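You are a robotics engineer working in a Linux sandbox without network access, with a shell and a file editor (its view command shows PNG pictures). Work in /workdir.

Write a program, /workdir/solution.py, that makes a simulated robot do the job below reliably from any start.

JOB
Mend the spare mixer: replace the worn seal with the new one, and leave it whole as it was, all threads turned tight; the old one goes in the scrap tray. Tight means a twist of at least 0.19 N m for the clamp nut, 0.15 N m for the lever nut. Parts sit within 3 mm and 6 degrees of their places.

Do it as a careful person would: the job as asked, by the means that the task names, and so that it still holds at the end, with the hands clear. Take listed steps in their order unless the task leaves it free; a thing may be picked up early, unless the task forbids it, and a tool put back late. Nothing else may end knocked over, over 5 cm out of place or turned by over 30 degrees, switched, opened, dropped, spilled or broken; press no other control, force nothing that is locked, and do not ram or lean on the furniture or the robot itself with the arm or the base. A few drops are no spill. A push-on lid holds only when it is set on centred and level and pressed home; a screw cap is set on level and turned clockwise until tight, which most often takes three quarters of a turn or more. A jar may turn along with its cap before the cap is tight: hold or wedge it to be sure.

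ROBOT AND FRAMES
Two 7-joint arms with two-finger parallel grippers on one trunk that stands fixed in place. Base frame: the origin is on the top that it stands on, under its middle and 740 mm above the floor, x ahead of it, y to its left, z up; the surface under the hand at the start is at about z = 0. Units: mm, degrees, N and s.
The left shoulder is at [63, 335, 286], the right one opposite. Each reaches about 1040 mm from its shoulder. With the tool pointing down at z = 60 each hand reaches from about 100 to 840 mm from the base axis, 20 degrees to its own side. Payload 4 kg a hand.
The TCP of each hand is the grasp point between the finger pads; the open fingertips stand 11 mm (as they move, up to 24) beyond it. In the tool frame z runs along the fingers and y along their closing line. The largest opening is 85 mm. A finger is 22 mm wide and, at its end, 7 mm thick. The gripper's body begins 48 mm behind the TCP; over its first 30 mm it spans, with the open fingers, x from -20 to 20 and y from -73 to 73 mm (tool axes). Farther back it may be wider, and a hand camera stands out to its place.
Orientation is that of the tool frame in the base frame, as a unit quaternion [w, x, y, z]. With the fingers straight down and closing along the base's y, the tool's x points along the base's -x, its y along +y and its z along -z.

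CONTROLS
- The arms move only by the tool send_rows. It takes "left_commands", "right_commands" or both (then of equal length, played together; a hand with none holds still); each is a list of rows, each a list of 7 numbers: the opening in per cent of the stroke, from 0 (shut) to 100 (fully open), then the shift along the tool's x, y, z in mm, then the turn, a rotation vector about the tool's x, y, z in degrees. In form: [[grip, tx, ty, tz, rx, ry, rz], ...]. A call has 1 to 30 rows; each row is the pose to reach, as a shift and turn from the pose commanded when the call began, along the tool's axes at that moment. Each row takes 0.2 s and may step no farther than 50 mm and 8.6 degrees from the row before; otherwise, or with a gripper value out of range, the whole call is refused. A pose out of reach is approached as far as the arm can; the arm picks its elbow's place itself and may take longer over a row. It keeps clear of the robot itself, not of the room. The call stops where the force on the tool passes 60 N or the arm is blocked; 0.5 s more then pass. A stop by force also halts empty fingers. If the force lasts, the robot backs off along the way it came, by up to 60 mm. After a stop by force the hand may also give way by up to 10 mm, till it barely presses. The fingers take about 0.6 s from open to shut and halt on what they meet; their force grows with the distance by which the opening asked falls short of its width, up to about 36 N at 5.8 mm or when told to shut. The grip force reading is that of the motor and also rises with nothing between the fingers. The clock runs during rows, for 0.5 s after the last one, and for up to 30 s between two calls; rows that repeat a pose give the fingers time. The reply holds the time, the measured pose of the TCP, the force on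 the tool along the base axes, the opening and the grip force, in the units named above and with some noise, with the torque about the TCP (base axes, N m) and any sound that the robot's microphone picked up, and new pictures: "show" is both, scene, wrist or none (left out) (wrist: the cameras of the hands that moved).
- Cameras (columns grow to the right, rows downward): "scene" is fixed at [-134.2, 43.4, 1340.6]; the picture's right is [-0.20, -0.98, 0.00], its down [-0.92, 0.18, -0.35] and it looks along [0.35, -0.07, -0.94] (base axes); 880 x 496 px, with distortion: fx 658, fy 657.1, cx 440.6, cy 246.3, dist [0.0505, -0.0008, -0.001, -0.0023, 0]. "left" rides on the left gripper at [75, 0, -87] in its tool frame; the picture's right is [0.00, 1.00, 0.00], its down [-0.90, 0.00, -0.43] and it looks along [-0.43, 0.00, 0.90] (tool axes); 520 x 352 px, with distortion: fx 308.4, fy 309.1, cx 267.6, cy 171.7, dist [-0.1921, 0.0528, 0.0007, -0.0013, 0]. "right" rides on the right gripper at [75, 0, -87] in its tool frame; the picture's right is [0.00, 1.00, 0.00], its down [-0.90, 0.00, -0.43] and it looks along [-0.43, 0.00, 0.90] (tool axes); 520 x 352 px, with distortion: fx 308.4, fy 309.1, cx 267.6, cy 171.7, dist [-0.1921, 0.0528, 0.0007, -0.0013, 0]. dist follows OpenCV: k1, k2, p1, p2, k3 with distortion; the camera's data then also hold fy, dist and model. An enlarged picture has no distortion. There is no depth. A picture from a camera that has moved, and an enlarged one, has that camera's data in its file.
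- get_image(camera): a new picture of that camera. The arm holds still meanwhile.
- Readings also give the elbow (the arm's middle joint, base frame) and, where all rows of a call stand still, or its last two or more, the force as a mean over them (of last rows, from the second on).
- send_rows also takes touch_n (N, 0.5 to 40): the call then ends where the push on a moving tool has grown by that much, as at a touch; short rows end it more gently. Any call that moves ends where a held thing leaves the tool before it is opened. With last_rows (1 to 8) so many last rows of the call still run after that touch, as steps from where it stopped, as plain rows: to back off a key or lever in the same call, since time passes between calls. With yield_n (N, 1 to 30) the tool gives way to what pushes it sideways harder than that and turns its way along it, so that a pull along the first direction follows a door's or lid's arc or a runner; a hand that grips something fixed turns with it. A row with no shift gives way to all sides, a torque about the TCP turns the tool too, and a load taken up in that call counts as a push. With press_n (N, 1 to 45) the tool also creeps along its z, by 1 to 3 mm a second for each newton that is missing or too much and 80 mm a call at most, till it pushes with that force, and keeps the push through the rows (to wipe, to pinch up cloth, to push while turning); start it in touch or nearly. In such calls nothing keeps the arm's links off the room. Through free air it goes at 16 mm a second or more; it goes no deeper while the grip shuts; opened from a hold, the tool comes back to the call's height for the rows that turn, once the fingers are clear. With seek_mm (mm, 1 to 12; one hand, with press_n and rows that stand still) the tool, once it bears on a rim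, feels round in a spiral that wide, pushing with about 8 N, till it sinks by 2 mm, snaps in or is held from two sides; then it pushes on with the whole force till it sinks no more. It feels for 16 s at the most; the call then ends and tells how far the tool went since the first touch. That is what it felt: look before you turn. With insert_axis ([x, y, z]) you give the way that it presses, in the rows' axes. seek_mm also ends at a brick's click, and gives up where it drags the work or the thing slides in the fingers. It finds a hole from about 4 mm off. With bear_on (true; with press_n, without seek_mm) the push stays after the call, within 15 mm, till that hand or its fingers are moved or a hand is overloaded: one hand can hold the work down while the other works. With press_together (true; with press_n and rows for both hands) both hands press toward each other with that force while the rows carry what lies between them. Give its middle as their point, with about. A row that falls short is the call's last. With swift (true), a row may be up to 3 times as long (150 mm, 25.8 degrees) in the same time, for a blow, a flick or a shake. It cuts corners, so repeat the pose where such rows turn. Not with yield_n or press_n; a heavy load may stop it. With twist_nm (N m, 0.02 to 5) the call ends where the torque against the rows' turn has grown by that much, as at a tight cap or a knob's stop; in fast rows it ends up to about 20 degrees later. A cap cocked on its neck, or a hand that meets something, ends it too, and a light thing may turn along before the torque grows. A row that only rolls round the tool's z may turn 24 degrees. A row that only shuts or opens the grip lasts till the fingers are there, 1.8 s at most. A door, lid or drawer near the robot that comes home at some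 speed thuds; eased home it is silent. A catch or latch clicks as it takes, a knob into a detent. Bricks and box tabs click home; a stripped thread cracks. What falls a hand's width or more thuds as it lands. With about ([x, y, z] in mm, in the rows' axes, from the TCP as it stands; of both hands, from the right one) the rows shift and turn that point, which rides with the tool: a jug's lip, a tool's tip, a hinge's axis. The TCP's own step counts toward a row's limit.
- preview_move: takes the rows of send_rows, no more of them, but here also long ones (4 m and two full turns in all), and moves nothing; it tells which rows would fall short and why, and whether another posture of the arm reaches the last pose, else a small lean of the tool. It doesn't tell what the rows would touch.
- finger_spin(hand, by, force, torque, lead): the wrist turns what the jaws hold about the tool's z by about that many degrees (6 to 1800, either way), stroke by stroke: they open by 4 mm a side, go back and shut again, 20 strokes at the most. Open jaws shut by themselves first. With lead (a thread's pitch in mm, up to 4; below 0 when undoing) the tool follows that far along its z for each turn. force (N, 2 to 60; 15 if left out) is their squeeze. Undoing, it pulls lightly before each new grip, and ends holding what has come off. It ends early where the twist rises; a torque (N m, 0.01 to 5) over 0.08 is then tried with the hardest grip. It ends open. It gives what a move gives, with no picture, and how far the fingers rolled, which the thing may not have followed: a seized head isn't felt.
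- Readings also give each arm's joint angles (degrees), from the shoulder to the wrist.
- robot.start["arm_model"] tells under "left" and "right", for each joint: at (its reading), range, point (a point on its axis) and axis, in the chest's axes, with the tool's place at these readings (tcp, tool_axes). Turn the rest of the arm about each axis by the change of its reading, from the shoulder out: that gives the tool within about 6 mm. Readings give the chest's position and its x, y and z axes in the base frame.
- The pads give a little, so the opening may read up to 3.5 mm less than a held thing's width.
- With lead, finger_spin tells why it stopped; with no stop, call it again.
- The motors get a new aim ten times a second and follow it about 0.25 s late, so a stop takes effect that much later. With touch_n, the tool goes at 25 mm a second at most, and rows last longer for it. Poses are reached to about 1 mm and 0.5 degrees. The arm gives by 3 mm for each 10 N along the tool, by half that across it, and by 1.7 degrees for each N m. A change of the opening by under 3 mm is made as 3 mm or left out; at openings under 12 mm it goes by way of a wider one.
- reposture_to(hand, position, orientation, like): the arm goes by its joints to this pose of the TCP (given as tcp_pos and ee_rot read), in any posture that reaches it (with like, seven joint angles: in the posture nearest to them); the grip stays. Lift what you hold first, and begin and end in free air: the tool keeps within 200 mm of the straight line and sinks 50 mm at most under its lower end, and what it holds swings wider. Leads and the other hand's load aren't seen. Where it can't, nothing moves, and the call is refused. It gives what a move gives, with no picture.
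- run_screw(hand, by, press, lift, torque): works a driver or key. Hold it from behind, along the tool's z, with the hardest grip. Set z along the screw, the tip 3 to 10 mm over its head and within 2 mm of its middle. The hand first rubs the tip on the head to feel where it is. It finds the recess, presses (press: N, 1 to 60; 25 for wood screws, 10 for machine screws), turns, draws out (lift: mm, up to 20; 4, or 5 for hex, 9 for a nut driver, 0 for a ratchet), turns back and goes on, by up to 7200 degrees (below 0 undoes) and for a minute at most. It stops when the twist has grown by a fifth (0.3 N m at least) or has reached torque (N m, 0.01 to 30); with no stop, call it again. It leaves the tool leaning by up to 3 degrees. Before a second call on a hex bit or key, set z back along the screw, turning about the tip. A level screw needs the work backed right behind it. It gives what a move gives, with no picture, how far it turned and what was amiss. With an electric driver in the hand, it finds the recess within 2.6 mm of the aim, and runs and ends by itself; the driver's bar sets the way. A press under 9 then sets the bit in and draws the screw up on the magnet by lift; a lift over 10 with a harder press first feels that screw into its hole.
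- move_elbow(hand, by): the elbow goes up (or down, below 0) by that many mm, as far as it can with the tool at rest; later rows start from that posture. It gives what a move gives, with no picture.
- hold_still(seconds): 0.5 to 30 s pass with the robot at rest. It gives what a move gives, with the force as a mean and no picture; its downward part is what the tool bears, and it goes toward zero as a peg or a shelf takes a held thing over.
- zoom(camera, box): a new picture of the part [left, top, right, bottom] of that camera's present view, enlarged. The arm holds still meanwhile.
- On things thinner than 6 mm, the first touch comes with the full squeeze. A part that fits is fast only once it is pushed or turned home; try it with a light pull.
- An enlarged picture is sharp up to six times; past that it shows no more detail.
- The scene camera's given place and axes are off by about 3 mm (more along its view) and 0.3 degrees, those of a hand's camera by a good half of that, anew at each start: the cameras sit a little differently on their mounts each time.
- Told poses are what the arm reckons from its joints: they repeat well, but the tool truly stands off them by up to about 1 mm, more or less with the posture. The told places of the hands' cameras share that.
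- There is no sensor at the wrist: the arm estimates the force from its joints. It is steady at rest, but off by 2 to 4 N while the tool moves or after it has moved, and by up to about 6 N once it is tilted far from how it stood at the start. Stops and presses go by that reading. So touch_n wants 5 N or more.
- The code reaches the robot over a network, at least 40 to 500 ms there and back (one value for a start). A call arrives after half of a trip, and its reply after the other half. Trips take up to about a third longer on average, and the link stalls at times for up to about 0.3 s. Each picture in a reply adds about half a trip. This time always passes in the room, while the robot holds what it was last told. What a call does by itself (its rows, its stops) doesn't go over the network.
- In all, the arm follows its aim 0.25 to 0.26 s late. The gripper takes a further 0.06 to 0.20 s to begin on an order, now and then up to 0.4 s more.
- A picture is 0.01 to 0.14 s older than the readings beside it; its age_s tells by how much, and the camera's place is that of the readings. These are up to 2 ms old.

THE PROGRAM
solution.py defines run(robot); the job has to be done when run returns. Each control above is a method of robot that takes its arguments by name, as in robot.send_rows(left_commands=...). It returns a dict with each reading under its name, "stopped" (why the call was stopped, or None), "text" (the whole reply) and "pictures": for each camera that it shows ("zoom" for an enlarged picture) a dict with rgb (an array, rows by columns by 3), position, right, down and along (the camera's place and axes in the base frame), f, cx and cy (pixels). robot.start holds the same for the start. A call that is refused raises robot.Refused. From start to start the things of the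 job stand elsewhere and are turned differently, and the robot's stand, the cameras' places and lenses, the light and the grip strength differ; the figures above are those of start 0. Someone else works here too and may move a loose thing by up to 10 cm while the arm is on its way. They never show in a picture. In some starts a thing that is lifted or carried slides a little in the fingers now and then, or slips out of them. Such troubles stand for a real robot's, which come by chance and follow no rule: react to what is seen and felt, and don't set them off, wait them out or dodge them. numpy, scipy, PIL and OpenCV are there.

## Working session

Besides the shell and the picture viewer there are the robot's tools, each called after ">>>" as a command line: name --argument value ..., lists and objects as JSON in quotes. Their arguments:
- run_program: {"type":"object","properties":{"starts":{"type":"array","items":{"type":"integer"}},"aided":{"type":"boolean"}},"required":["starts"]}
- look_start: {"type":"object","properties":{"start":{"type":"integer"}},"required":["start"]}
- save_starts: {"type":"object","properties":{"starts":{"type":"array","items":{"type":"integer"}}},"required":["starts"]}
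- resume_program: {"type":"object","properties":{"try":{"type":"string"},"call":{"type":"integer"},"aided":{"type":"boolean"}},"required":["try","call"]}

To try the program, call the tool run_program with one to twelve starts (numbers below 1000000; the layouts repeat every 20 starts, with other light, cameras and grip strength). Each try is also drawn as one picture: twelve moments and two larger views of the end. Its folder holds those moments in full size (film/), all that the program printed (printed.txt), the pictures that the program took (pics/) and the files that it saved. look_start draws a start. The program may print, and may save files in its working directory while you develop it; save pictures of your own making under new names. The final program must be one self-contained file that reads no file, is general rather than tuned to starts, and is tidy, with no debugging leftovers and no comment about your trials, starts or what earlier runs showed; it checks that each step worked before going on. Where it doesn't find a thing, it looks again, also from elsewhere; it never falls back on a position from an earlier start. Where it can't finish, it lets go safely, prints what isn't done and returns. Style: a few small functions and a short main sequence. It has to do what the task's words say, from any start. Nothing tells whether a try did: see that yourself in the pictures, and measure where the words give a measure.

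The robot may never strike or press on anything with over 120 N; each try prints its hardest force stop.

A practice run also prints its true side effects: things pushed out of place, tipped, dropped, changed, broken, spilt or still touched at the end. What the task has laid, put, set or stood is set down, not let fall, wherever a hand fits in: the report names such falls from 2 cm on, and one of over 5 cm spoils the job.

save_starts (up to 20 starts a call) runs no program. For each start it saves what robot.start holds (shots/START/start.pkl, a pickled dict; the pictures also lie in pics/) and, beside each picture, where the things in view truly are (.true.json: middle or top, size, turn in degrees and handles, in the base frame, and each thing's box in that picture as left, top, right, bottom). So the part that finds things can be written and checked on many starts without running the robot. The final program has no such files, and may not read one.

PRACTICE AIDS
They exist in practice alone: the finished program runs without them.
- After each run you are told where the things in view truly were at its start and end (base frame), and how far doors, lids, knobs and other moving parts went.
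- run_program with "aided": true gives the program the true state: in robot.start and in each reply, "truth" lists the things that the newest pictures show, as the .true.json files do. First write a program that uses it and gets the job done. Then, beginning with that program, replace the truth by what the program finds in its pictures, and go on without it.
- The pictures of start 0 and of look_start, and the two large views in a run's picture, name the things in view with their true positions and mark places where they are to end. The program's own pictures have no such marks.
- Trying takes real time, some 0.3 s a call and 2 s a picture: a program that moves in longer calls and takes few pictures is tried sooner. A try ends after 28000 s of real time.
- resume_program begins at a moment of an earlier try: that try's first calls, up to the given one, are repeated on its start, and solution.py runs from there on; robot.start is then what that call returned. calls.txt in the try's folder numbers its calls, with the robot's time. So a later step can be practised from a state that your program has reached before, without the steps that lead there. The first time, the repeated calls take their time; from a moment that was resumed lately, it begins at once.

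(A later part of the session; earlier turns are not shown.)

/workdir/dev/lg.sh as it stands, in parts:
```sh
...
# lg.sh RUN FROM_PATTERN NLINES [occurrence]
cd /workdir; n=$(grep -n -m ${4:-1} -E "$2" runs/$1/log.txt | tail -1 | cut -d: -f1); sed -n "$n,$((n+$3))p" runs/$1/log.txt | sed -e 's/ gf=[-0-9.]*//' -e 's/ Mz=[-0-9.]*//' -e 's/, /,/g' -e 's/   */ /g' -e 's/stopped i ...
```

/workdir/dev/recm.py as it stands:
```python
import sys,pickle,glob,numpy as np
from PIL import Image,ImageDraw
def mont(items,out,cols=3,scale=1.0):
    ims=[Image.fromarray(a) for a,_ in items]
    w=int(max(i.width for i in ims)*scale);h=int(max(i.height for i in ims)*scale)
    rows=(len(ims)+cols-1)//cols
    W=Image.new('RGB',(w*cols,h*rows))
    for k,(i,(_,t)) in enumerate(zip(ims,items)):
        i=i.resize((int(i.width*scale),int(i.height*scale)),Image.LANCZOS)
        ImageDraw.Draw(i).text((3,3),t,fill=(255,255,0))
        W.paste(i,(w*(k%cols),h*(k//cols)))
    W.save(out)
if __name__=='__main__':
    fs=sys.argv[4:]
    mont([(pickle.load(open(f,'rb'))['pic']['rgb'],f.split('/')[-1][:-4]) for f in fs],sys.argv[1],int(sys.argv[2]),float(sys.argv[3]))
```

```bash
cd /workdir; for s in 140 141 142 143 148 154; do echo "#### $s"; grep -E "CHANGES|^SAY|FIND.*identify|^== (erect|tip)" runs/024_start$s/log.txt | sed -e 's/array//g' -e 's/, /,/g' -e 's/   */ /g' | cut -c1-170 | head -${N:-45}; done
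```

```text
#### 140
SAY lever nut: it slipped out of the fingers
 CHANGES [([649.1,668.9]),([304.4, 12.2])] true [307.0,8.0,8.0] tilt 0
SAY lever nut: the left arm did not get there: stopped in row 10 (left hand): the arm was blocked (hand on something outside); the commanded pose is now the measured one
 CHANGES [([304.4, 12.2])] true [307.0,8.0,8.0] tilt 0
 FIND 66 identify lever nut [0.95,0.95,0.95] [308.3 7. 1.8 0. -0.2 -1.4] err=[ 1.3 -1. 1.3] 0.0 tilt=0.0 0.9s
 FIND 66 identify lever nut/1 [0.36,0.35,0.34] [311.5 11.1 2.7 63.1 -2.8 -1.3] err=[4.5 3.1 2.2] 134.1 tilt=0.0 1.4s
 FIND 66 identify lever nut/2 [0.12,0.11,0.11] [332.4 41.5 1.5 0. -2.8 -1.5] err=[25.4 33.5 1. ] 0.0 tilt=0.0 0.4s
SAY lever: it slipped out of the fingers
 CHANGES [([650.1,665.3])] true [245.0,-123.0,165.0] tilt 6
SAY lever: the left arm did not get there: stopped in row 9 (left hand): the arm was blocked (hand on something outside); the commanded pose is now the measured one
 CHANGES [] true [245.0,-123.0,165.0] tilt 6
 FIND 105 identify_on_mixer lever [0.54,0.54,0.43] [ 280.3 -119.3 149. 184.2 2.5 -0.6] err=[ 1.9 2. -1. ] 1.2 tilt=6.0 0.7s
 FIND 105 identify_on_mixer lever [0.83,0.83,0.83] [ 280.5 -121.9 155.7 -176.8 -1.2 -6.7] err=[ 2. -0.7 5.7] 0.2 tilt=6.0 8.4s
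SAY clamp nut: it slipped out of the fingers
 CHANGES [([304.2,228.9]),([651. ,665.1]),([450.4,-73.1])] true [306.0,225.0,22.0] tilt 91
 FIND 181 identify clamp nut [0.18,0.16,0.15] [335.1 242.6 -0.7 11.3 3. -2.8] err=[29.1 17.6 9.3] -1.7 tilt=91.0 0.6s
 FIND 181 identify clamp nut/1 [0.72,0.53,0.46] [ 304.3 220.1 -0.9 -106.9 1.6 -1.6] err=[-1.7 -4.9 9.1] 0.1 tilt=91.0 2.3s
 FIND 181 identify clamp nut/2 [0.15,0.14,0.13] [314.6 217. -0.9 12.2 -0.1 -2.1] err=[ 8.6 -8. 9.1] -0.8 tilt=91.0 0.7s
== erect clamp nut clamp nut t=478.5 call=181
SAY clamp nut: the fingers did not get the clamp nut
 CHANGES [([303. ,228.7]),([651.3,664.9]),([450.4,-72.7])] true [304.0,225.0,22.0] tilt 91
 FIND 204 identify clamp nut [0.2,0.16,0.15] [334. 242.2 -0.8 10.6 3. -3. ] err=[30. 17.2 9.2] -3.4 tilt=91.0 0.6s
 FIND 204 identify clamp nut/1 [0.73,0.53,0.46] [ 302.7 220.7 -0.9 -107.1 2.4 -1.3] err=[-1.3 -4.3 9.1] -1.1 tilt=91.0 3.2s
 FIND 204 identify clamp nut/2 [0.15,0.14,0.13] [312.8 215.8 -0.9 12.5 -1. -1.6] err=[ 8.8 -9.2 9.1] -1.5 tilt=91.0 0.7s
== erect clamp nut clamp nut t=537.5 call=204
SAY clamp nut: the fingers did not get the clamp nut
 CHANGES [([302.5,228.9]),([650.9,665. ]),([450.3,-72.5])] true [304.0,225.0,22.0] tilt 91
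 FIND 227 identify clamp nut [0.17,0.16,0.16] [332.7 242.3 -0.9 8.5 3. -2.9] err=[28.7 17.3 9.1] -5.5 tilt=91.0 0.6s
 FIND 227 identify clamp nut/1 [0.7,0.53,0.47] [ 302.5 219.2 -0.9 -106.4 0.1 -1.6] err=[-1.5 -5.8 9.1] -0.4 tilt=91.0 3.1s
 FIND 227 identify clamp nut/2 [0.15,0.15,0.13] [299.7 248.8 4.8 11.1 1.2 -2.9] err=[-4.3 23.8 14.8] -2.9 tilt=91.0 0.7s
== erect clamp nut clamp nut t=598.1 call=227
SAY clamp nut: the fingers did not get the clamp nut
 CHANGES [([300.9,229.3]),([650.1,664.6]),([450.5,-72.7])] true [302.0,226.0,22.0] tilt 91
 FIND 250 identify clamp nut [0.16,0.15,0.15] [316.4 216.8 2. 15.8 -2. 0.6] err=[14.4 -9.2 12. ] 1.8 tilt=91.0 0.7s
 FIND 250 identify clamp nut/1 [0.72,0.53,0.47] [ 301.2 219.3 -0.9 -105.9 -0.1 -1.7] err=[-0.8 -6.7 9.1] 0.1 tilt=91.0 2.6s
 FIND 250 identify clamp nut/2 [0.14,0.14,0.13] [299. 247.5 -0.7 5.2 -3. 2.9] err=[-3. 21.5 9.3] -8.8 tilt=91.0 0.5s
== erect clamp nut clamp nut t=658.1 call=250
SAY clamp nut: the fingers did not get the clamp nut
 CHANGES [([302.,229.]),([650.1,664.7]),([450.4,-72.7])] true [303.0,225.0,22.0] tilt 91
 FIND 273 identify clamp nut [0.16,0.15,0.14] [312.6 245.8 -0.7 -42.2 2.8 3. ] err=[ 9.6 20.8 9.3] 3.8 tilt=91.0 0.7s
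 FIND 273 identify clamp nut/1 [0.72,0.53,0.47] [ 302.3 220.3 -0.9 -106.6 1.6 -2. ] err=[-0.7 -4.7 9.1] -0.6 tilt=91.0 3.4s
 FIND 273 identify clamp nut/2 [0.16,0.15,0.15] [325.1 239.1 0.1 8.7 -1. 1.4] err=[22.1 14.1 10.1] -5.3 tilt=91.0 0.8s
== erect clamp nut clamp nut t=717.8 call=273
SAY clamp nut: the fingers did not get the clamp nut
SAY Given up: the clamp nut could not be handled.
#### 141
SAY lever nut: it slipped out of the fingers
 CHANGES [([332.6,191.2]),([655.7,678.5])] true [335.0,187.0,12.0] tilt 0
 FIND 63 identify lever nut [0.88,0.88,0.88] [334.3 188.3 4.9 -0. 0.7 -0.7] err=[-0.7 1.3 0.4] 0.0 tilt=0.0 0.6s
 FIND 63 identify lever nut/1 [0.43,0.39,0.39] [ 308.4 180.5 3.7 -169. -1.9 1.9] err=[-26.6 -6.5 -0.8] -50.0 tilt=0.0 0.9s
 FIND 63 identify lever nut/2 [0.21,0.21,0.21] [315.5 193. 4.9 -0. 0.4 2.7] err=[-19.5 6. 0.4] 0.0 tilt=0.0 0.5s
SAY lever nut: the fingers do not get down round the lever nut
SAY lever nut: the fingers do not get down round the lever nut
SAY lever nut: the fingers do not get down round the lever nut
SAY lever nut: the fingers do not get down round the lever nut
SAY lever nut: the fingers do not get down round the lever nut
SAY Given up: the lever nut could not be handled.
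SAY Not done: park lever nut,park lever,park cover,park clamp nut,park thrust ring,park cartridge,scrap worn seal,put_on new seal,put_on cartridge,put_on thrust ring,put_
#### 142
SAY cover: it slipped out of the fingers
 CHANGES [([744. ,674.6]),([472.2, 5.4]),([369.8, 43.7])] true [345.0,-11.0,160.0] tilt 29
 FIND 93 identify cover [0.12,0.11,0.1] [507.1 -28.9 3.4 0. 0.2 2. ] err=[ 162.1 -17.9 -121.6] 0.0 tilt=29.0 0.7s
 FIND 93 identify cover/1 [0.32,0.32,0.31] [464.8 -16.7 -0.9 -88.8 2. -0.4] err=[ 119.8 -5.7 -125.9] -5.8 tilt=29.0 3.2s
 FIND 93 identify cover/2 [0.13,0.11,0.1] [507.2 -29. 3.7 -0. 0.2 2.1] err=[ 162.2 -18. -121.3] 0.0 tilt=29.0 0.9s
 FIND 93 identify cover [0.15,0.13,0.12] [507.1 -13. 21. -0. 2.2 2.2] err=[ 162.1 -2. -104. ] 0.0 tilt=29.0 0.8s
 FIND 93 identify cover/1 [0.25,0.21,0.2] [ 499.1 29.5 14.7 -158. -2. 2.3] err=[ 154.1 40.5 -110.3] -75.0 tilt=29.0 7.7s
 FIND 93 identify cover/2 [0.16,0.15,0.14] [506.8 -29.5 20.9 0. 2.9 2.9] err=[ 161.8 -18.5 -104.1] 0.0 tilt=29.0 1.0s
 FIND 97 identify cover [0.19,0.18,0.17] [373. 34.8 0. 0. 1. 1. ] err=[ 28. 45.8 -125. ] 0.0 tilt=29.0 0.7s
 FIND 97 identify cover/1 [0.23,0.23,0.23] [395.3 46.6 -0.1 99.7 -2.9 -2.2] err=[ 50.3 57.6 -125.1] -177.3 tilt=29.0 3.1s
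 FIND 97 identify cover/2 [0.16,0.16,0.16] [346.9 12.3 4.8 -0. -2.3 0. ] err=[ 1.9 23.3 -120.2] 0.0 tilt=29.0 0.9s
 FIND 97 identify cover [0.18,0.18,0.16] [343.1 15.5 12.2 0. -0.5 1.5] err=[ -1.9 26.5 -112.8] 0.0 tilt=29.0 0.8s
 FIND 97 identify cover/1 [0.24,0.23,0.23] [338.6 24.2 12.3 133.4 0.3 -1.1] err=[ -6.4 35.2 -112.7] -143.6 tilt=29.0 6.2s
 FIND 97 identify cover/2 [0.18,0.18,0.18] [343. 15.4 10.6 -0. 0.2 1.8] err=[ -2. 26.4 -114.4] 0.0 tilt=29.0 0.9s
 FIND 101 identify_on_mixer cover [0.27] [331.2 -18.1 74.2 179.6 0.2 2.9] err=[-13.8 -7.1 -50.8] 0.0 tilt=29.0 0.2s
 FIND 101 identify_on_mixer cover [0.81,0.81,0.81] [331.1 -18.8 131.2 0. -13.4 25.7] err=[-13.9 -7.8 6.2] 0.0 tilt=29.0 6.8s
SAY thrust ring: it slipped out of the fingers
 CHANGES [([747.8,679. ]),([157.7,153.6]),([462.,366.]),([514.2, 43.3])] true [146.0,151.0,4.0] tilt 180
 FIND 177 identify thrust ring [0.71,0.71,0.71] [145.9 152.3 -0.9 0. 2.2 0.9] err=[-0.1 1.3 -0.9] 0.0 tilt=180.0 0.5s
SAY cartridge: it slipped out of the fingers
 CHANGES [([749.2,679. ]),([462.4,366. ]),([514. , 44.5])] true [329.0,-20.0,135.0] tilt 0
 FIND 214 identify cartridge [0.25,0.24,0.23] [467.3 331.1 3.7 20.1 -1.4 -2.8] err=[138.3 351.1 -89.8] 23.1 tilt=0.0 1.1s
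 FIND 214 identify cartridge/1 [0.21,0.2,0.2] [430.7 331.1 0.9 -2. 2.9 2.4] err=[101.7 351.1 -92.6] -179.0 tilt=0.0 5.8s
 FIND 214 identify cartridge [0.29,0.27,0.27] [466.1 333. 8.3 22.3 2. -2.9] err=[137.1 353. -85.2] 25.3 tilt=0.0 3.6s
 FIND 214 identify cartridge/1 [0.24,0.21,0.2] [ 436.3 331.6 19. -169. 2.1 -2.2] err=[107.3 351.6 -74.5] 14.0 tilt=0.0 12.2s
 FIND 218 identify cartridge [0.2,0.2,0.2] [547.5 27.2 1. -0.8 -2.2 -2.5] err=[218.5 47.2 -92.5] 2.2 tilt=0.0 0.9s
 FIND 218 identify cartridge/1 [0.29,0.28,0.26] [514.9 79.4 4.9 90.9 -0.7 -0.1] err=[185.9 99.4 -88.6] -86.1 tilt=0.0 6.3s
 FIND 218 identify cartridge [0.19,0.18,0.18] [549. 28.5 25.1 7.3 0.1 2.3] err=[220. 48.5 -68.4] 10.3 tilt=0.0 2.9s
 FIND 218 identify cartridge/1 [0.3,0.29,0.26] [515.7 76.8 7.4 91.5 -3. -1.9] err=[186.7 96.8 -86.1] -85.5 tilt=0.0 12.2s
 FIND 222 identify_on_mixer cartridge [0.65,0.65,0.65] [330.6 -19.4 95. 175.8 0.1 -0.6] err=[1.6 0.6 1.5] -1.2 tilt=0.0 0.7s
 FIND 222 identify_on_mixer cartridge [0.67,0.67,0.67] [330.3 -19.6 96.1 -6.9 0. -0.1] err=[1.3 0.4 2.6] -3.9 tilt=0.0 6.2s
SAY worn seal: it slipped out of the fingers
 CHANGES [([518., 80.]),([749.1,678.7]),([771.6,201.7]),([ 555.4,-106.8]),([654.9,182.6])] true [345.0,79.0,4.0] tilt 0
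 FIND 256 identify worn seal [0.2,0.19,0.18] [516.6 101.1 -0.9 0.8 1.6 -2.8] err=[171.6 22.1 -1.4] 60.8 tilt=0.0 0.8s
 FIND 256 identify worn seal [0.18,0.18,0.17] [516.2 99.8 4.1 34.7 2.9 -2.9] err=[171.2 20.8 3.6] -85.3 tilt=0.0 4.5s
SAY worn seal: the left arm did not get there: stopped in row 9 (left hand): the force on the tool passed its limit at 65 N (the readings are from after the stop); the co
 CHANGES [([537.4, -7.3]),([771.5,201.5]),([658. ,182.8]),([681.5,252.4]),([767.4, 78.4])] true [345.0,79.0,4.0] tilt 0
 FIND 265 identify worn seal [0.23,0.21,0.19] [572.3 -7.2 -0. -47.9 -2.9 -1.9] err=[227.3 -86.2 -0.5] 12.1 tilt=0.0 0.8s
 FIND 265 identify worn seal [0.23,0.23,0.19] [572.3 -4. 9.8 5.6 -0.3 -1.7] err=[227.3 -83. 9.3] 65.6 tilt=0.0 3.9s
SAY worn seal: the left arm did not get there: stopped in row 10 (left hand): the force on the tool passed its limit at 62 N (the readings are from after the stop); the c
 CHANGES [([537.2, -8.6]),([772.5,205.4]),([657.9,182.5]),([664.9,248.7]),([767.9, 77.2])] true [345.0,79.0,4.0] tilt 0
 FIND 274 identify worn seal [0.23,0.21,0.2] [572.2 10. 4.8 -13.8 -2.7 -2.6] err=[227.2 -69. 4.3] 46.2 tilt=0.0 1.0s
 FIND 274 identify worn seal [0.23,0.22,0.2] [571.9 11.2 10.1 11.7 -2.3 -2.9] err=[226.9 -67.8 9.6] 71.7 tilt=0.0 4.3s
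SAY worn seal: the left arm did not get there: stopped in row 10 (left hand): the force on the tool passed its limit at 62 N (the readings are from after the stop); the c
 CHANGES [([539.2, -6.2]),([771.7,202. ]),([657.3,183.2]),([766.9, 79.1]),([716.5,140.3])] true [345.0,79.0,4.0] tilt 0
#### 143
SAY lever: it slipped out of the fingers
 CHANGES [([411.1, -2.1]),([349.1,197.3])] true [386.0,-4.0,15.0] tilt 0
 FIND 77 identify lever [0.72,0.71,0.6] [ 419.4 -2.7 1.7 -179.4 -1.3 -1.4] err=[-0.1 1.3 1.7] 0.6 tilt=0.0 5.5s
SAY cover: it slipped out of the fingers
 CHANGES [([758. ,313.4]),([302.2, 63.3]),([695.2,311.5]),([326.5,200.6]),([483.2, 20.5])] true [281.0,-13.0,28.0] tilt 90
SAY cover: the left arm did not get there: stopped in row 13 (left hand): the force on the tool passed its limit at 64 N (the readings are from after the stop); the comma
 CHANGES [([757.8,313.4]),([302.2, 63.3]),([695.3,311.6]),([326.6,200.6]),([759.,445.])] true [281.0,-13.0,28.0] tilt 90
SAY cover: the left arm did not get there: stopped in row 13 (left hand): the force on the tool passed its limit at 60 N (the readings are from after the stop); the comma
 CHANGES [([757.8,313.4]),([695. ,311.2]),([302.2, 63.3]),([326.6,200.6]),([758.9,444.9])] true [281.0,-13.0,28.0] tilt 90
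SAY cover: the left arm did not get there: stopped in row 13 (left hand): the force on the tool passed its limit at 67 N (the readings are from after the stop); the comma
 CHANGES [([758.1,313.5]),([302.2, 63.3]),([695.6,311.7]),([326.4,200.6]),([759.2,445. ])] true [281.0,-13.0,28.0] tilt 90
SAY cover: the left arm did not get there: stopped in row 12 (left hand): the force on the tool passed its limit at 60 N (the readings are from after the stop); the comma
 CHANGES [([757.9,313.5]),([302.2, 63.3]),([695.6,311.7]),([326.6,200.6]),([759.1,444.9])] true [281.0,-13.0,28.0] tilt 90
SAY cover: the left arm did not get there: stopped in row 13 (left hand): the force on the tool passed its limit at 67 N (the readings are from after the stop); the comma
SAY Given up: the cover could not be handled.
SAY Not done: park cover,park clamp nut,park thrust ring,park cartridge,scrap worn seal,put_on new seal,put_on cartridge,put_on thrust ring,put_on clamp nut,put_on cover,
#### 148
SAY clamp nut: it slipped out of the fingers
 CHANGES [([509.9,229.4])] true [498.0,228.0,22.0] tilt 91
 FIND 123 identify clamp nut [0.18,0.18,0.15] [521.6 250.3 4.7 26.7 -2.9 -2.6] err=[23.6 22.3 14.7] -12.3 tilt=91.0 0.6s
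 FIND 123 identify clamp nut/1 [0.67,0.48,0.43] [ 496.1 223.2 2.9 -139.5 0. -2.9] err=[-1.9 -4.8 12.9] 1.5 tilt=91.0 2.7s
 FIND 123 identify clamp nut/2 [0.14,0.14,0.14] [519.9 228.7 -0.9 -15.9 -2.9 -0.4] err=[21.9 0.7 9.1] 5.1 tilt=91.0 0.6s
== erect clamp nut clamp nut t=311.1 call=123
SAY clamp nut: the left arm did not get there: it fell short
SAY Given up: the left arm did not get there: it fell short.
SAY Not done: park clamp nut,park thrust ring,park cartridge,scrap worn seal,put_on new seal,put_on cartridge,put_on thrust ring,put_on clamp nut,put_on cover,put_on leve
#### 154
SAY cover: it slipped out of the fingers
 CHANGES [([ 48.3,-255.5]),([695.6,669.5]),([771. ,675.7])] true [45.0,-258.0,27.0] tilt 90
SAY cover: the left arm did not get there: it fell short
SAY Given up: the left arm did not get there: it fell short.
SAY Not done: park cover,park clamp nut,park thrust ring,park cartridge,scrap worn seal,put_on new seal,put_on cartridge,put_on thrust ring,put_on clamp nut,put_on cover,
```

```bash
cd /workdir; cat dev/drops.py | head -30; grep -l "held thing" runs/*/log.txt; for f in $(grep -l "held thing" runs/0[12][0-3]*/log.txt); do echo "## $f"; grep -B4 -A3 "held thing" $f | sed -e 's/ Mz=[-0-9.]*//' -e 's/, /,/g' -e 's/ j=\[[^]]*\]//' | cut -c1-220 | head -20; done
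```

```text
from ev import *
NAMES={'lever': 'mixer lever', 'cover': 'chrome cover', 'cartridge': 'mixer cartridge'}
def drops(part=None,tag=None,runs='021'):
    for f in sorted(glob.glob(f'/workdir/runs/{runs}*/rec/d*.pkl')):
        d=pickle.load(open(f,'rb'))
        if (part and d['part'] not in part) or (tag and d['tag']!=tag): continue
        d['id']=f.split('/')[-3][-2:]+'/'+f[-7:-4];d['t']=d['truth'][NAMES.get(d['part'],d['part'])]
        yield d
if __name__=='__main__':
    it=[(d['pic']['rgb'][:,84:436],f"{d['id']} {d['part']} {d['t']['tilt']}") for d in drops(tag='zoom') if d['t']['tilt']>2 or d['part'] in('cartridge',)]
    mont(it,'/tmp/m.png',6,0.74)
runs/013_start0/log.txt
runs/015_start5/log.txt
runs/020_start46/log.txt
runs/020_start49/log.txt
runs/021_start60/log.txt
runs/021_start61/log.txt
runs/021_start62/log.txt
runs/021_start63/log.txt
runs/021_start64/log.txt
runs/021_start66/log.txt
runs/021_start68/log.txt
runs/021_start70/log.txt
runs/021_start74/log.txt
runs/021_start75/log.txt
runs/021_start76/log.txt
runs/021_start77/log.txt
runs/024_start140/log.txt
runs/024_start141/log.txt
runs/024_start142/log.txt
runs/024_start143/log.txt
runs/024_start148/log.txt
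runs/024_start154/log.txt
## runs/013_start0/log.txt
[37] turned t=713.3 p=[ 279.5 -120.1  199.8] yaw=-39.9 z=[-0.   -0.01 -1.  ] F=[-1.6,-0.3,5.5] M=[0.08,0.08,-0.01] open=0.0 gf=26.0 stop=None
    lever nut [205.0,154.0,8.0] [25.0,25.0,15.0] yaw 130.0 tilt 0 [0.0,15.0]
    mixer lever [246.0,-119.0,162.0] [42.0,109.0,30.0] yaw -91.0 tilt 0 [146.0,178.0]
    mixer cartridge [280.0,-120.0,134.0] [35.0,35.0,83.0] yaw -91.0 tilt 0 [93.0,176.0]
[42] turned t=722.2 p=[ 279.6 -119.7  199.9] yaw=131.0 z=[-0. -0. -1.] F=[0.5,-2.1,0.8] M=[0.32,0.14,-0.07] open=0.0 gf=26.6 stop=stopped in row 6 (left hand): the held thing left the tool; the commanded pose is now the 
    lever nut [205.0,154.0,8.0] [25.0,25.0,15.0] yaw 130.0 tilt 0 [0.0,15.0]
    mixer lever [246.0,-119.0,162.0] [42.0,109.0,30.0] yaw -91.0 tilt 1 [146.0,178.0]
    mixer cartridge [279.0,-120.0,135.0] [35.0,35.0,83.0] yaw -91.0 tilt 0 [93.0,176.0]
[44] more t=723.4 p=[ 279.2 -119.8  199.9] yaw=128.8 z=[-0. -0. -1.] F=[0.5,-2.1,0.4] M=[0.26,0.15,0.07] open=0.0 gf=28.6 stop=stopped in row 4 (left hand): the held thing left the tool; the commanded pose is now the mea
[45] more t=724.3 p=[ 279.1 -119.8  199.9] yaw=127.0 z=[-0. -0. -1.] F=[0.0,-0.9,0.6] M=[0.2,-0.1,-0.1] open=0.0 gf=28.7 stop=stopped in row 3 (left hand): the held thing left the tool; the commanded pose is now the meas
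[46] more t=725.7 p=[ 279.1 -119.8  200. ] yaw=125.1 z=[-0. -0. -1.] F=[0.6,-0.8,0.4] M=[0.26,0.04,-0.12] open=0.0 gf=28.7 stop=None
    lever nut [205.0,154.0,8.0] [25.0,25.0,15.0] yaw 130.0 tilt 0 [0.0,15.0]
    mixer lever [246.0,-119.0,162.0] [42.0,109.0,30.0] yaw -91.0 tilt 1 [146.0,178.0]
## runs/020_start46/log.txt
[73] t=199.1 close_on l  p=[329.9,-71.0,136.7] F=[-0.1,0.0,0.1] w=54.7 gf=27.2 
   >> heard: pop
[74] t=202.7 take_off l  p=[330.0,-70.7,252.5] F=[1.4,0.6,-2.6] w=54.5 gf=27.9 
== park cover t=202.7 call=74
[75] t=204.5 travel l  p=[373.0,23.8,252.6] F=[-0.5,0.0,-2.3] w=41.5 gf=2.1 STOP stopped in row 4 (left hand): the held thing left the tool; the commanded pose is now the 
   >> heard: thud
FAILED  (most recent call last):
  File "solution.py",line 802,in run
--
    arm.to(xy,max(z,arm.place[2]),heading,width).to(z=z).run()
    ~~~~~~~~~~~~~~~~~~~~~~~~~~~~~~~~~~~~~~~~~~~~~~~~~~~~~~~~~~~~^^
  File "solution.py",line 338,in run
    raise Slipped(stopped)
<run_path>.Slipped: stopped in row 4 (left hand): the held thing left the tool; the commanded pose is now the measured one

END 204.5 {'lever nut': array([220. , 60. ,  0.5,358. ,  0. ]),'lever': array([369.5,311.4,  0. ,179. ,  0. ]),'cover': array([462., 74., -7.,208., 90.]),'clamp nut': array([329.,-70., 78.,180.,  0.]),'cartridge': array(
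## runs/020_start49/log.txt
  FIND 70 inspect cover [0.68,0.68,0.68] [ 377.6 -118.5   75.3  179.6    0.     0. ] err=[-1.4  1.5 -0.7] 0.0 tilt=0.0 0.3s
[71] t=175.1 take_off l  p=[377.5,-119.6,217.1] F=[-0.9,-0.1,-0.1] w=69.1 gf=0.2 
[72] t=177.1 take_off l  p=[377.8,-119.5,136.1] F=[0.8,0.1,1.6] w=69.1 gf=0.1 
[73] t=178.7 close_on l  p=[378.6,-119.1,136.4] F=[2.4,0.5,0.2] w=54.7 gf=32.4 
[74] t=182.3 take_off l  p=[378.5,-119.4,252.3] F=[-0.1,0.2,-0.4] w=16.3 gf=2.5 STOP stopped in row 14 (left hand): the held thing left the tool; the commanded pose is now the
   >> heard: pop
FAILED Traceback (most recent call last):
  File "solution.py",line 802,in run
--
    arm.to(z=part.seat + 25,pace=4).to(z=self.top + 15,pace=15).run()
    ~~~~~~~~~~~~~~~~~~~~~~~~~~~~~~~~~~~~~~~~~~~~~~~~~~~~~~~~~~~~~~~~~^^
  File "solution.py",line 338,in run
    raise Slipped(stopped)
<run_path>.Slipped: stopped in row 14 (left hand): the held thing left the tool; the commanded pose is now the measured one

END 182.3 {'lever nut': array([221. , 70. ,  0.5,359. ,  0. ]),'lever': array([341.5,159.4,  0. ,179. ,  0. ]),'cover': array([ 375.,-127., 130., 181.,  13.]),'clamp nut': array([ 379.,-120.,  78., 180.,   0.]),'cartridg
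## runs/021_start60/log.txt
[44] t=146.8 unscrew l {'touch_n': 7} p=[280.4,-119.8,206.0] F=[0.6,-0.3,-0.9] w=25.2 gf=40.8 
[45] t=147.8 close_on l  p=[280.4,-119.8,206.1] F=[0.6,-0.3,-0.8] w=25.2 gf=41.1 
[46] t=149.4 take_off l  p=[280.6,-119.8,217.0] F=[0.4,-0.4,-0.4] w=25.2 gf=40.3 
== park lever nut t=149.4 call=46
[47] t=152.1 travel l  p=[348.2,38.8,217.3] F=[0.6,0.0,0.2] w=30.4 gf=0.0 STOP INJECTED: the held thing left the tool
   >> heard: thud
[48] t=153.6 _run l  p=[348.9,39.3,300.6] F=[0.5,0.0,-0.9] w=85.2 gf=0.0 
[49] t=156.4 run r hold_still{'seconds': 2} p=[300.1,-619.9,379.8] F=[1.5,1.3,-0.2] w=85.2 gf=0.0 
--
[61] t=173.1 take_off l  p=[280.6,-119.8,172.1] F=[0.3,-0.4,0.8] w=56.4 gf=0.0 
[62] t=174.7 close_on l  p=[280.8,-119.5,172.6] F=[0.6,0.4,-0.4] w=42.3 gf=40.4 
[63] t=177.3 take_off l  p=[280.1,-120.0,217.2] F=[0.6,-1.0,-1.4] w=42.3 gf=40.3 
== park lever t=177.3 call=63
[64] t=180.6 travel l  p=[396.2,134.8,218.2] F=[0.9,0.1,-0.6] w=47.6 gf=0.1 STOP INJECTED: the held thing left the tool
   >> heard: thud
[65] t=182.0 _run l  p=[396.5,135.2,300.3] F=[0.5,-0.4,-0.3] w=85.2 gf=0.1 
[66] t=184.9 run r hold_still{'seconds': 2} p=[300.1,-619.9,379.8] F=[1.8,1.3,-0.4] w=85.2 gf=0.0 
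--
[79] t=202.7 close_on l  p=[279.8,-119.9,136.2] F=[1.6,-1.0,0.5] w=55.3 gf=40.6 
   >> heard: pop
## runs/021_start61/log.txt
[47] t=143.7 unscrew l {'touch_n': 7} p=[277.8,-19.9,206.8] F=[0.5,-0.6,-0.6] w=25.2 gf=30.6 
[48] t=144.7 close_on l  p=[278.0,-19.9,206.5] F=[0.4,-0.6,-0.5] w=25.2 gf=31.0 
[49] t=146.4 take_off l  p=[277.9,-19.8,217.1] F=[-1.0,0.6,-0.8] w=25.2 gf=30.9 
== park lever nut t=146.4 call=49
[50] t=150.1 travel l  p=[305.5,72.5,216.6] F=[-0.9,-0.5,-0.2] w=30.4 gf=0.0 STOP INJECTED: the held thing left the tool
   >> heard: thud
[51] t=151.6 _run l  p=[306.0,73.2,300.8] F=[0.7,-0.1,-0.2] w=84.8 gf=0.1 
[52] t=154.4 run r hold_still{'seconds': 2} p=[299.6,-619.7,380.1] F=[0.2,-0.3,0.0] w=85.3 gf=0.1 
--
[58] t=163.8 take_off l  p=[278.2,-20.5,172.6] F=[0.0,-1.0,0.4] w=55.9 gf=0.1 
[59] t=165.8 close_on l  p=[277.8,-20.2,172.7] F=[-0.4,-1.3,0.5] w=42.4 gf=30.7 
[60] t=168.5 take_off l  p=[278.0,-20.4,217.6] F=[-0.8,0.1,-1.0] w=42.4 gf=30.7 
== park lever t=168.5 call=60
[61] t=170.2 travel l  p=[313.2,77.8,217.0] F=[-0.7,-1.2,-0.7] w=47.6 gf=0.0 STOP INJECTED: the held thing left the tool
   >> heard: thud
[62] t=171.7 _run l  p=[313.1,76.7,300.2] F=[0.7,-0.8,-0.7] w=85.3 gf=0.0 
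[63] t=174.6 run r hold_still{'seconds': 2} p=[299.6,-619.7,380.1] F=[0.2,-0.3,-0.1] w=85.3 gf=0.0 
--
[70] t=185.9 close_on l  p=[278.7,-20.5,136.7] F=[1.4,0.0,-0.7] w=54.9 gf=30.9 
   >> heard: pop
## runs/021_start62/log.txt
[44] t=133.2 unscrew l {'touch_n': 7} p=[328.8,-18.4,205.6] F=[1.7,1.6,-0.4] w=25.3 gf=34.7 
[45] t=134.9 close_on l  p=[329.1,-18.3,206.5] F=[1.4,1.9,0.4] w=25.3 gf=34.7 
[46] t=136.4 take_off l  p=[329.2,-18.3,218.7] F=[1.9,-0.2,1.3] w=25.3 gf=34.6 
== park lever nut t=136.4 call=46
[47] t=138.1 travel l  p=[329.0,-18.8,218.5] F=[1.4,2.5,0.3] w=30.4 gf=0.1 STOP INJECTED: the held thing left the tool
[48] t=139.4 _run l  p=[329.1,-18.7,300.5] F=[1.1,0.2,1.2] w=85.1 gf=0.0 
[49] t=142.1 run r hold_still{'seconds': 2} p=[299.9,-620.1,380.0] F=[0.0,0.4,1.6] w=85.1 gf=0.1 
DROP lever nut from [329.1 -18.9 192. ] to [316.  -2. 174.] moved 21 offaxis 21 tilt 4 yaw 125.0 [166.0,183.0] seen True
## runs/021_start63/log.txt
[44] t=145.9 unscrew l {'touch_n': 7} p=[279.5,-120.2,207.2] F=[-1.3,-0.8,0.2] w=25.2 gf=38.0 
[45] t=147.0 close_on l  p=[279.8,-119.8,206.4] F=[-0.9,-0.6,-0.1] w=25.2 gf=37.7 
[46] t=148.8 take_off l  p=[279.2,-120.0,217.1] F=[-1.3,-1.7,-1.8] w=25.2 gf=38.3 
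== park lever nut t=148.8 call=46
[47] t=151.0 travel l  p=[260.8,-13.6,216.6] F=[0.6,0.7,-0.3] w=30.4 gf=0.2 STOP INJECTED: the held thing left the tool
   >> heard: thud
[48] t=152.6 _run l  p=[260.9,-14.4,300.1] F=[0.9,0.7,0.1] w=84.8 gf=0.1 
[49] t=155.6 run r hold_still{'seconds': 2} p=[300.0,-619.4,379.5] F=[1.3,0.7,1.1] w=85.3 gf=0.1 
--
[61] t=173.1 take_off l  p=[279.6,-119.0,171.4] F=[-1.4,0.4,0.9] w=56.0 gf=0.0 
[62] t=174.8 close_on l  p=[279.6,-119.2,172.5] F=[-1.9,1.2,-0.4] w=42.4 gf=37.7 
[63] t=177.6 take_off l  p=[279.8,-119.1,218.1] F=[0.8,-1.7,-1.7] w=42.4 gf=37.8 
== park lever t=177.6 call=63
[64] t=180.1 travel l  p=[361.2,71.3,218.6] F=[0.5,-1.5,0.6] w=47.6 gf=0.0 STOP INJECTED: the held thing left the tool
   >> heard: thud
[65] t=181.6 _run l  p=[360.8,70.6,299.9] F=[-0.8,-0.1,-0.3] w=85.3 gf=0.0 
[66] t=184.5 run r hold_still{'seconds': 2} p=[300.0,-619.4,379.5] F=[1.1,0.7,1.3] w=85.3 gf=0.0 
--
[79] t=203.3 close_on l  p=[278.5,-119.8,136.6] F=[-3.0,1.1,2.3] w=55.2 gf=37.9 
[80] t=207.0 take_off l  p=[279.6,-120.1,252.7] F=[-2.1,-1.5,-0.8] w=55.2 gf=37.9 
## runs/021_start64/log.txt
[44] t=132.9 unscrew l {'touch_n': 7} p=[277.1,-118.2,207.1] F=[0.9,-0.8,-0.8] w=25.2 gf=33.5 
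[45] t=133.7 close_on l  p=[277.0,-118.3,206.8] F=[0.8,-0.8,-0.8] w=25.2 gf=34.1 
[46] t=135.2 take_off l  p=[277.5,-119.0,216.8] F=[-1.0,-1.9,-0.6] w=25.2 gf=33.7 
== park lever nut t=135.2 call=46
[47] t=138.0 travel l  p=[230.0,40.4,216.6] F=[1.0,-0.5,0.7] w=30.4 gf=0.0 STOP INJECTED: the held thing left the tool
   >> heard: thud
[48] t=139.2 _run l  p=[229.9,40.1,300.8] F=[-0.1,-1.1,-0.4] w=85.3 gf=0.0 
[49] t=141.8 run r hold_still{'seconds': 2} p=[299.9,-619.8,380.2] F=[-1.8,-0.1,1.0] w=85.3 gf=0.0 
--
[61] t=155.2 take_off l  p=[277.1,-119.0,172.1] F=[-1.3,-0.7,-0.7] w=56.4 gf=0.0 
[62] t=156.5 close_on l  p=[277.2,-118.7,171.9] F=[-1.3,-0.5,-0.7] w=42.8 gf=33.7 
[63] t=159.0 take_off l  p=[277.4,-118.6,217.0] F=[1.0,-1.0,-2.3] w=42.8 gf=33.4 
== park lever t=159.0 call=63
[64] t=162.1 travel l  p=[300.7,139.7,216.7] F=[1.5,-2.3,0.2] w=47.6 gf=0.0 STOP INJECTED: the held thing left the tool
   >> heard: thud
[65] t=163.4 _run l  p=[300.1,140.0,300.7] F=[1.1,-0.8,-0.3] w=85.3 gf=0.0 
[66] t=166.0 run r hold_still{'seconds': 2} p=[299.9,-619.9,380.2] F=[-1.4,0.2,0.9] w=85.3 gf=0.1 
--
[79] t=180.1 close_on l  p=[278.3,-119.0,136.9] F=[2.4,1.3,2.2] w=55.2 gf=33.9 
   >> heard: pop
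## runs/021_start66/log.txt
[44] t=137.7 unscrew l {'touch_n': 7} p=[327.6,-69.9,205.8] F=[0.2,-0.4,1.1] w=25.1 gf=37.0 
[45] t=138.6 close_on l  p=[327.7,-69.9,205.8] F=[0.2,-0.3,1.1] w=25.1 gf=37.6 
[46] t=140.1 take_off l  p=[327.7,-69.8,217.7] F=[0.8,0.1,-0.5] w=25.1 gf=38.1 
== park lever nut t=140.1 call=46
[47] t=141.9 travel l  p=[327.6,-69.9,217.4] F=[0.7,0.0,1.5] w=30.4 gf=0.0 STOP INJECTED: the held thing left the tool
[48] t=143.7 _run l  p=[327.3,-69.2,300.0] F=[1.1,-0.8,1.9] w=85.1 gf=0.0 
[49] t=146.4 run r hold_still{'seconds': 2} p=[299.6,-620.1,379.7] F=[1.4,0.3,0.9] w=85.1 gf=0.1 
DROP lever nut from [327.7 -69.7 191.8] to [328. -69. 180.] moved 1 offaxis 1 tilt 0 yaw 122.0 [173.0,188.0] seen True
## runs/021_start68/log.txt
[44] t=129.3 unscrew l {'touch_n': 7} p=[228.8,-121.0,206.5] F=[-2.3,-0.6,0.8] w=25.2 gf=29.1 
[45] t=130.1 close_on l  p=[228.9,-121.1,206.4] F=[-2.3,-0.7,0.8] w=25.2 gf=28.5 
[46] t=131.6 take_off l  p=[228.8,-121.1,217.9] F=[-2.9,0.0,0.4] w=25.2 gf=28.9 
== park lever nut t=131.6 call=46
[47] t=134.5 travel l  p=[342.6,113.0,216.9] F=[-2.0,-0.7,1.7] w=30.4 gf=0.0 STOP INJECTED: the held thing left the tool
   >> heard: thud
[48] t=136.2 _run l  p=[342.8,112.3,300.7] F=[-2.3,-0.2,0.8] w=84.8 gf=0.1 
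[49] t=138.8 run r hold_still{'seconds': 2} p=[300.5,-619.7,380.0] F=[-1.6,-0.3,-1.9] w=85.2 gf=0.0 
--
[61] t=152.0 take_off l  p=[229.1,-121.1,171.9] F=[-0.8,-0.2,1.3] w=56.0 gf=0.0 
[62] t=153.5 close_on l  p=[228.9,-120.9,171.9] F=[-0.9,-0.1,1.5] w=42.4 gf=28.8 
[63] t=155.8 take_off l  p=[229.2,-121.1,217.4] F=[-1.4,-0.1,0.2] w=42.4 gf=28.6 
== park lever t=155.8 call=63
[64] t=158.2 travel l  p=[314.2,59.8,216.9] F=[-2.3,-1.1,2.0] w=47.6 gf=0.1 STOP INJECTED: the held thing left the tool
   >> heard: thud
[65] t=159.3 _run l  p=[314.5,59.2,299.6] F=[-0.6,0.1,1.5] w=85.2 gf=0.1 
[66] t=161.9 run r hold_still{'seconds': 2} p=[300.4,-619.8,380.0] F=[-1.6,-0.4,-1.8] w=85.2 gf=0.0 
--
[79] t=175.9 close_on l  p=[229.4,-121.0,136.2] F=[-2.0,-0.2,0.7] w=54.8 gf=28.6 
[80] t=179.3 take_off l  p=[228.7,-120.7,253.0] F=[-2.5,-0.4,-1.1] w=54.8 gf=28.5 
## runs/021_start70/log.txt
[50] t=141.4 unscrew l {'touch_n': 7} p=[378.0,-219.1,206.7] F=[-0.6,-0.7,-3.0] w=25.2 gf=35.9 
[51] t=142.2 close_on l  p=[377.8,-219.2,206.6] F=[-0.6,-0.8,-3.0] w=25.2 gf=35.3 
[52] t=143.5 take_off l  p=[378.0,-219.5,217.2] F=[0.0,-0.4,-3.1] w=25.2 gf=35.6 
== park lever nut t=143.5 call=52
[53] t=147.2 travel l  p=[309.9,-69.8,218.6] F=[-0.3,-0.5,-1.4] w=30.4 gf=0.0 STOP INJECTED: the held thing left the tool
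   >> heard: thud
[54] t=148.5 _run l  p=[310.1,-68.9,299.9] F=[-0.3,-0.1,-0.6] w=84.8 gf=0.1 
[55] t=151.1 run r hold_still{'seconds': 2} p=[300.2,-620.0,380.2] F=[-0.9,2.1,-0.2] w=85.2 gf=0.1 
--
[67] t=162.7 take_off l  p=[378.6,-219.1,171.9] F=[-1.1,-0.2,-0.1] w=55.9 gf=0.1 
[68] t=164.0 close_on l  p=[378.8,-219.2,171.9] F=[-1.3,-0.3,-1.0] w=42.4 gf=35.7 
[69] t=166.5 take_off l  p=[378.6,-219.3,217.4] F=[-0.5,-0.2,-2.9] w=42.4 gf=35.6 
== park lever t=166.5 call=69
[70] t=168.6 travel l  p=[374.7,-117.8,217.3] F=[-0.5,-1.5,-1.2] w=47.5 gf=0.1 STOP INJECTED: the held thing left the tool
   >> heard: thud
[71] t=169.7 _run l  p=[374.9,-118.8,300.6] F=[0.3,-0.6,-2.6] w=85.2 gf=0.1 
[72] t=172.3 run r hold_still{'seconds': 2} p=[300.2,-620.0,380.2] F=[-1.1,2.1,-0.3] w=85.2 gf=0.0 
--
[85] t=185.3 close_on l  p=[378.7,-218.9,135.7] F=[0.4,0.3,-0.6] w=55.2 gf=35.3 
[86] t=188.7 take_off l  p=[378.9,-218.4,252.3] F=[-0.3,-1.0,-3.5] w=55.2 gf=36.3 
## runs/021_start74/log.txt
[44] t=133.0 unscrew l {'touch_n': 7} p=[378.2,-69.4,206.9] F=[-0.8,-1.3,1.0] w=25.2 gf=41.1 
[45] t=133.8 close_on l  p=[378.4,-69.4,207.0] F=[-0.8,-1.3,1.1] w=25.2 gf=41.9 
[46] t=135.2 take_off l  p=[378.4,-68.9,217.8] F=[-0.8,-0.6,-0.1] w=25.2 gf=41.8 
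== park lever nut t=135.2 call=46
[47] t=137.9 travel l  p=[366.0,71.1,217.4] F=[0.1,-1.1,1.7] w=30.4 gf=0.0 STOP INJECTED: the held thing left the tool
   >> heard: thud
[48] t=139.7 _run l  p=[366.2,69.8,300.4] F=[-1.0,0.1,0.5] w=85.2 gf=0.1 
[49] t=142.2 run r hold_still{'seconds': 2} p=[300.2,-619.9,379.8] F=[-0.1,1.9,1.8] w=85.2 gf=0.2 
--
[62] t=157.3 close_on l  p=[378.1,-70.1,172.9] F=[2.4,-0.9,0.4] w=42.4 gf=41.2 
[63] t=159.8 take_off l  p=[378.3,-69.7,218.3] F=[-0.2,1.0,-0.6] w=42.4 gf=41.1 
== park lever t=159.8 call=63
[64] t=162.4 travel l  p=[340.0,160.4,217.1] F=[-0.1,0.4,-0.9] w=42.4 gf=41.2 
[65] t=163.5 set_down l  p=[339.4,159.5,156.3] F=[-1.4,-0.2,2.3] w=47.5 gf=0.1 STOP INJECTED: the held thing left the tool
   >> heard: thud
[66] t=165.1 _run l  p=[339.7,160.1,299.7] F=[0.1,-0.6,-0.5] w=85.2 gf=0.1 
[67] t=167.7 run r hold_still{'seconds': 2} p=[300.3,-619.9,379.8] F=[-0.2,1.7,1.7] w=85.2 gf=0.1 
--
[80] t=181.9 close_on l  p=[378.6,-70.2,136.3] F=[-2.1,0.6,1.4] w=54.8 gf=41.9 
   >> heard: pop
## runs/021_start75/log.txt
[45] t=136.5 unscrew l {'touch_n': 7} p=[379.2,-118.7,206.7] F=[-1.7,0.8,-1.7] w=25.2 gf=36.5 
[46] t=137.4 close_on l  p=[379.0,-118.7,206.2] F=[-1.7,0.8,-1.7] w=25.2 gf=36.3 
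[47] t=138.9 take_off l  p=[378.8,-119.0,216.7] F=[-1.4,-0.1,-1.0] w=25.2 gf=36.7 
== park lever nut t=138.9 call=47
[48] t=141.8 travel l  p=[364.4,-17.5,216.7] F=[-0.2,1.5,-1.0] w=30.4 gf=0.1 STOP INJECTED: the held thing left the tool
   >> heard: thud
[49] t=143.1 _run l  p=[364.6,-18.1,301.0] F=[-1.4,0.9,-0.4] w=85.3 gf=0.1 
[50] t=145.8 run r hold_still{'seconds': 2} p=[299.9,-619.8,379.9] F=[-2.0,-1.7,0.5] w=85.3 gf=0.0 
--
[62] t=159.1 take_off l  p=[378.9,-118.5,171.5] F=[-0.5,0.3,0.9] w=56.3 gf=0.0 
[63] t=160.6 close_on l  p=[378.9,-118.7,171.8] F=[-0.3,0.1,0.8] w=42.3 gf=36.4 
[64] t=163.1 take_off l  p=[379.9,-118.8,217.6] F=[-0.7,0.6,-1.2] w=42.3 gf=36.7 
== park lever t=163.1 call=64
[65] t=165.7 travel l  p=[365.6,125.4,218.1] F=[-0.5,0.2,0.3] w=47.6 gf=0.0 STOP INJECTED: the held thing left the tool
   >> heard: thud
[66] t=167.0 _run l  p=[365.9,125.1,300.3] F=[-0.8,-0.4,-0.6] w=85.3 gf=0.0 
[67] t=169.7 run r hold_still{'seconds': 2} p=[299.9,-619.9,379.9] F=[-2.0,-1.3,0.6] w=85.3 gf=0.1 
--
[80] t=184.9 close_on l  p=[378.9,-118.4,136.4] F=[-3.2,0.0,0.0] w=54.5 gf=36.7 
   >> heard: pop
## runs/021_start76/log.txt
[44] t=133.9 unscrew l {'touch_n': 7} p=[379.4,-20.5,206.3] F=[0.6,0.2,-0.8] w=25.7 gf=32.4 
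[45] t=134.8 close_on l  p=[379.3,-20.6,206.4] F=[0.7,0.3,-0.8] w=25.7 gf=32.9 
[46] t=136.3 take_off l  p=[379.2,-20.4,217.4] F=[0.7,1.2,-2.0] w=25.7 gf=32.8 
== park lever nut t=136.3 call=46
[47] t=140.0 travel l  p=[339.6,140.0,216.8] F=[1.1,-0.2,0.3] w=30.7 gf=0.1 STOP INJECTED: the held thing left the tool
   >> heard: thud
[48] t=141.3 _run l  p=[339.4,139.8,300.8] F=[0.7,0.8,-1.1] w=85.2 gf=0.0 
[49] t=144.0 run r hold_still{'seconds': 2} p=[300.1,-619.7,379.7] F=[0.6,-0.1,-2.2] w=85.2 gf=0.0 
--
[61] t=158.0 take_off l  p=[378.8,-20.6,171.8] F=[1.2,0.9,1.1] w=55.9 gf=0.0 
[62] t=159.6 close_on l  p=[379.1,-20.6,172.2] F=[0.1,0.4,0.5] w=42.7 gf=33.3 
[63] t=162.1 take_off l  p=[379.0,-20.9,217.5] F=[0.0,-0.7,-0.9] w=42.7 gf=32.4 
== park lever t=162.1 call=63
[64] t=164.8 travel l  p=[380.1,249.0,217.6] F=[0.4,0.3,-0.1] w=47.5 gf=0.0 STOP INJECTED: the held thing left the tool
   >> heard: thud
[65] t=166.1 _run l  p=[379.2,248.1,299.9] F=[0.7,0.2,-0.2] w=85.2 gf=0.0 
[66] t=168.8 run r hold_still{'seconds': 2} p=[300.1,-619.7,379.7] F=[0.7,-0.2,-2.1] w=85.2 gf=0.0 
--
[73] t=179.1 close_on l  p=[378.9,-21.3,136.0] F=[1.8,3.2,0.2] w=55.2 gf=33.0 
   >> heard: pop
## runs/021_start77/log.txt
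[44] t=127.8 unscrew l {'touch_n': 7} p=[278.4,-20.1,206.1] F=[0.7,0.5,-1.0] w=25.1 gf=35.1 
[45] t=128.6 close_on l  p=[278.4,-20.1,206.1] F=[0.7,0.5,-1.0] w=25.1 gf=34.7 
[46] t=130.1 take_off l  p=[278.9,-20.5,216.8] F=[0.7,0.2,0.6] w=25.1 gf=34.2 
== park lever nut t=130.1 call=46
[47] t=132.5 travel l  p=[297.0,41.9,216.8] F=[0.3,-1.6,1.2] w=30.4 gf=0.0 STOP INJECTED: the held thing left the tool
[48] t=133.8 _run l  p=[297.3,42.0,300.3] F=[0.7,1.0,-0.3] w=85.1 gf=0.1 
[49] t=136.5 run r hold_still{'seconds': 2} p=[299.9,-620.2,379.8] F=[-0.2,0.8,1.6] w=85.1 gf=0.1 
DROP lever nut from [296.9  41.8 191.2] to [84. 81.  8.] moved 216 offaxis 220 tilt 180 yaw 8.0 [0.0,15.0] seen True
--
[55] t=144.4 take_off l  p=[279.2,-20.1,172.0] F=[-0.5,-0.1,2.3] w=56.2 gf=0.0 
[56] t=145.8 close_on l  p=[279.1,-20.1,172.0] F=[-0.7,1.4,-0.6] w=42.9 gf=34.8 
[57] t=148.3 take_off l  p=[278.4,-20.1,216.9] F=[0.5,0.3,-1.5] w=42.9 gf=34.7 
== park lever t=148.3 call=57
[58] t=151.1 travel l  p=[359.7,260.1,215.8] F=[-0.9,0.0,0.5] w=47.5 gf=0.1 STOP INJECTED: the held thing left the tool
   >> heard: thud
[59] t=152.5 _run l  p=[360.2,259.4,299.9] F=[0.2,0.9,-1.9] w=85.1 gf=0.0 
[60] t=155.2 run r hold_still{'seconds': 2} p=[299.9,-620.2,379.8] F=[-0.2,0.9,1.7] w=85.1 gf=0.0 
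--
[67] t=165.1 close_on l  p=[279.0,-19.8,136.2] F=[1.3,0.2,2.0] w=54.7 gf=34.7 
   >> heard: pop
```

```bash
cd /workdir; cat dev/ev.py; cat dev/st.py; ls runs/024_start142/rec | tr '\n' ' ' | cut -c1-900
```

```text
import sys;sys.path[:0]=['/workdir','/workdir/dev']
import core
from core import *
import pickle,glob,time
from recm import mont
np.set_printoptions(precision=1,suppress=True,linewidth=200)
def parts(): return {p.name:p for p in vars(core).values() if isinstance(p,Part)}
def records(runs,who=None,part=None):
    for f in sorted(sum((glob.glob(f'/workdir/runs/{r}*/rec/*.pkl') for r in runs.split(',')),[])):
        d=pickle.load(open(f,'rb'))
        for k in d.get('finds',[]):
            if (who is None or k['who'] in who) and (part is None or k['part'] in part):
                k=dict(k);k['id']=f.split('/')[-3].replace('_start',':')+'/'+f[-7:-4];k['pic']=d['pic'];k['truth']=d['truth']
                v=View(d['pic'],np.zeros(3));v.eye,v.axes=k['eye'],k['axes'];k['view']=v
                t=k['true']
                if t is not None:
                    t=np.r_[t[:4],0,0]
                    if k['who']=='measure_hold':
                        p,H=k['hand'];t[:3]=(t[:3]-p)@H;t[3]=wrap(t[3]-bearing(H[:,0]))
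                k['t']=t
                yield k
def draw(view,model,pose,im=None,colour=(0,255,0)):
    im=view.rgb.copy() if im is None else im
    R=axes_of(np.array(pose,float));P=model[0]@R.T+pose[:3]
    u,v,ok=view.pixels(P);ok&=((model[2]@R.T)*(view.eye-P)).sum(1)>=0
    for a,b in zip(u[ok],v[ok]): im[max(0,int(round(b))-0):int(round(b))+2,max(0,int(round(a))-0):int(round(a))+2]=colour
    return im
def edges(view):
    im=view.rgb.copy();im[view.gaps.min(0)==0]=(0,200,255);return im
import pickle,zlib,glob,numpy as np
def state(run,i=-1):
    fs=sorted(glob.glob(f'/workdir/runs/{run}/state/*'))
    st=pickle.loads(zlib.decompress(open(fs[i],'rb').read()));j=st['job']
    j['axis']=dict(j['axes'][1]).get('left') if j['axes'][1] else None
    j['things']={k[1]:v for k,v in j['loose'][1]}
    return j
003.pkl 006.pkl 007.pkl 008.pkl 011.pkl 014.pkl 017.pkl 019.pkl 021.pkl 023.pkl 026.pkl 054.pkl 062.pkl 070.pkl 078.pkl 089.pkl 091.pkl 093.pkl 095.pkl 097.pkl 099.pkl 101.pkl 103.pkl 104.pkl 107.pkl 115.pkl 123.pkl 145.pkl 153.pkl 164.pkl 169.pkl 171.pkl 173.pkl 175.pkl 177.pkl 179.pkl 180.pkl 183.pkl 190.pkl 198.pkl 210.pkl 212.pkl 214.pkl 216.pkl 218.pkl 220.pkl 222.pkl 225.pkl 233.pkl 241.pkl 252.pkl 254.pkl 256.pkl 261.pkl 263.pkl 265.pkl 270.pkl 272.pkl 274.pkl 279.pkl 281.pkl 283.pkl 288.pkl 290.pkl 292.pkl c089.pkl c164.pkl c210.pkl c252.pkl c261.pkl c270.pkl c279.pkl c288.pkl 
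```

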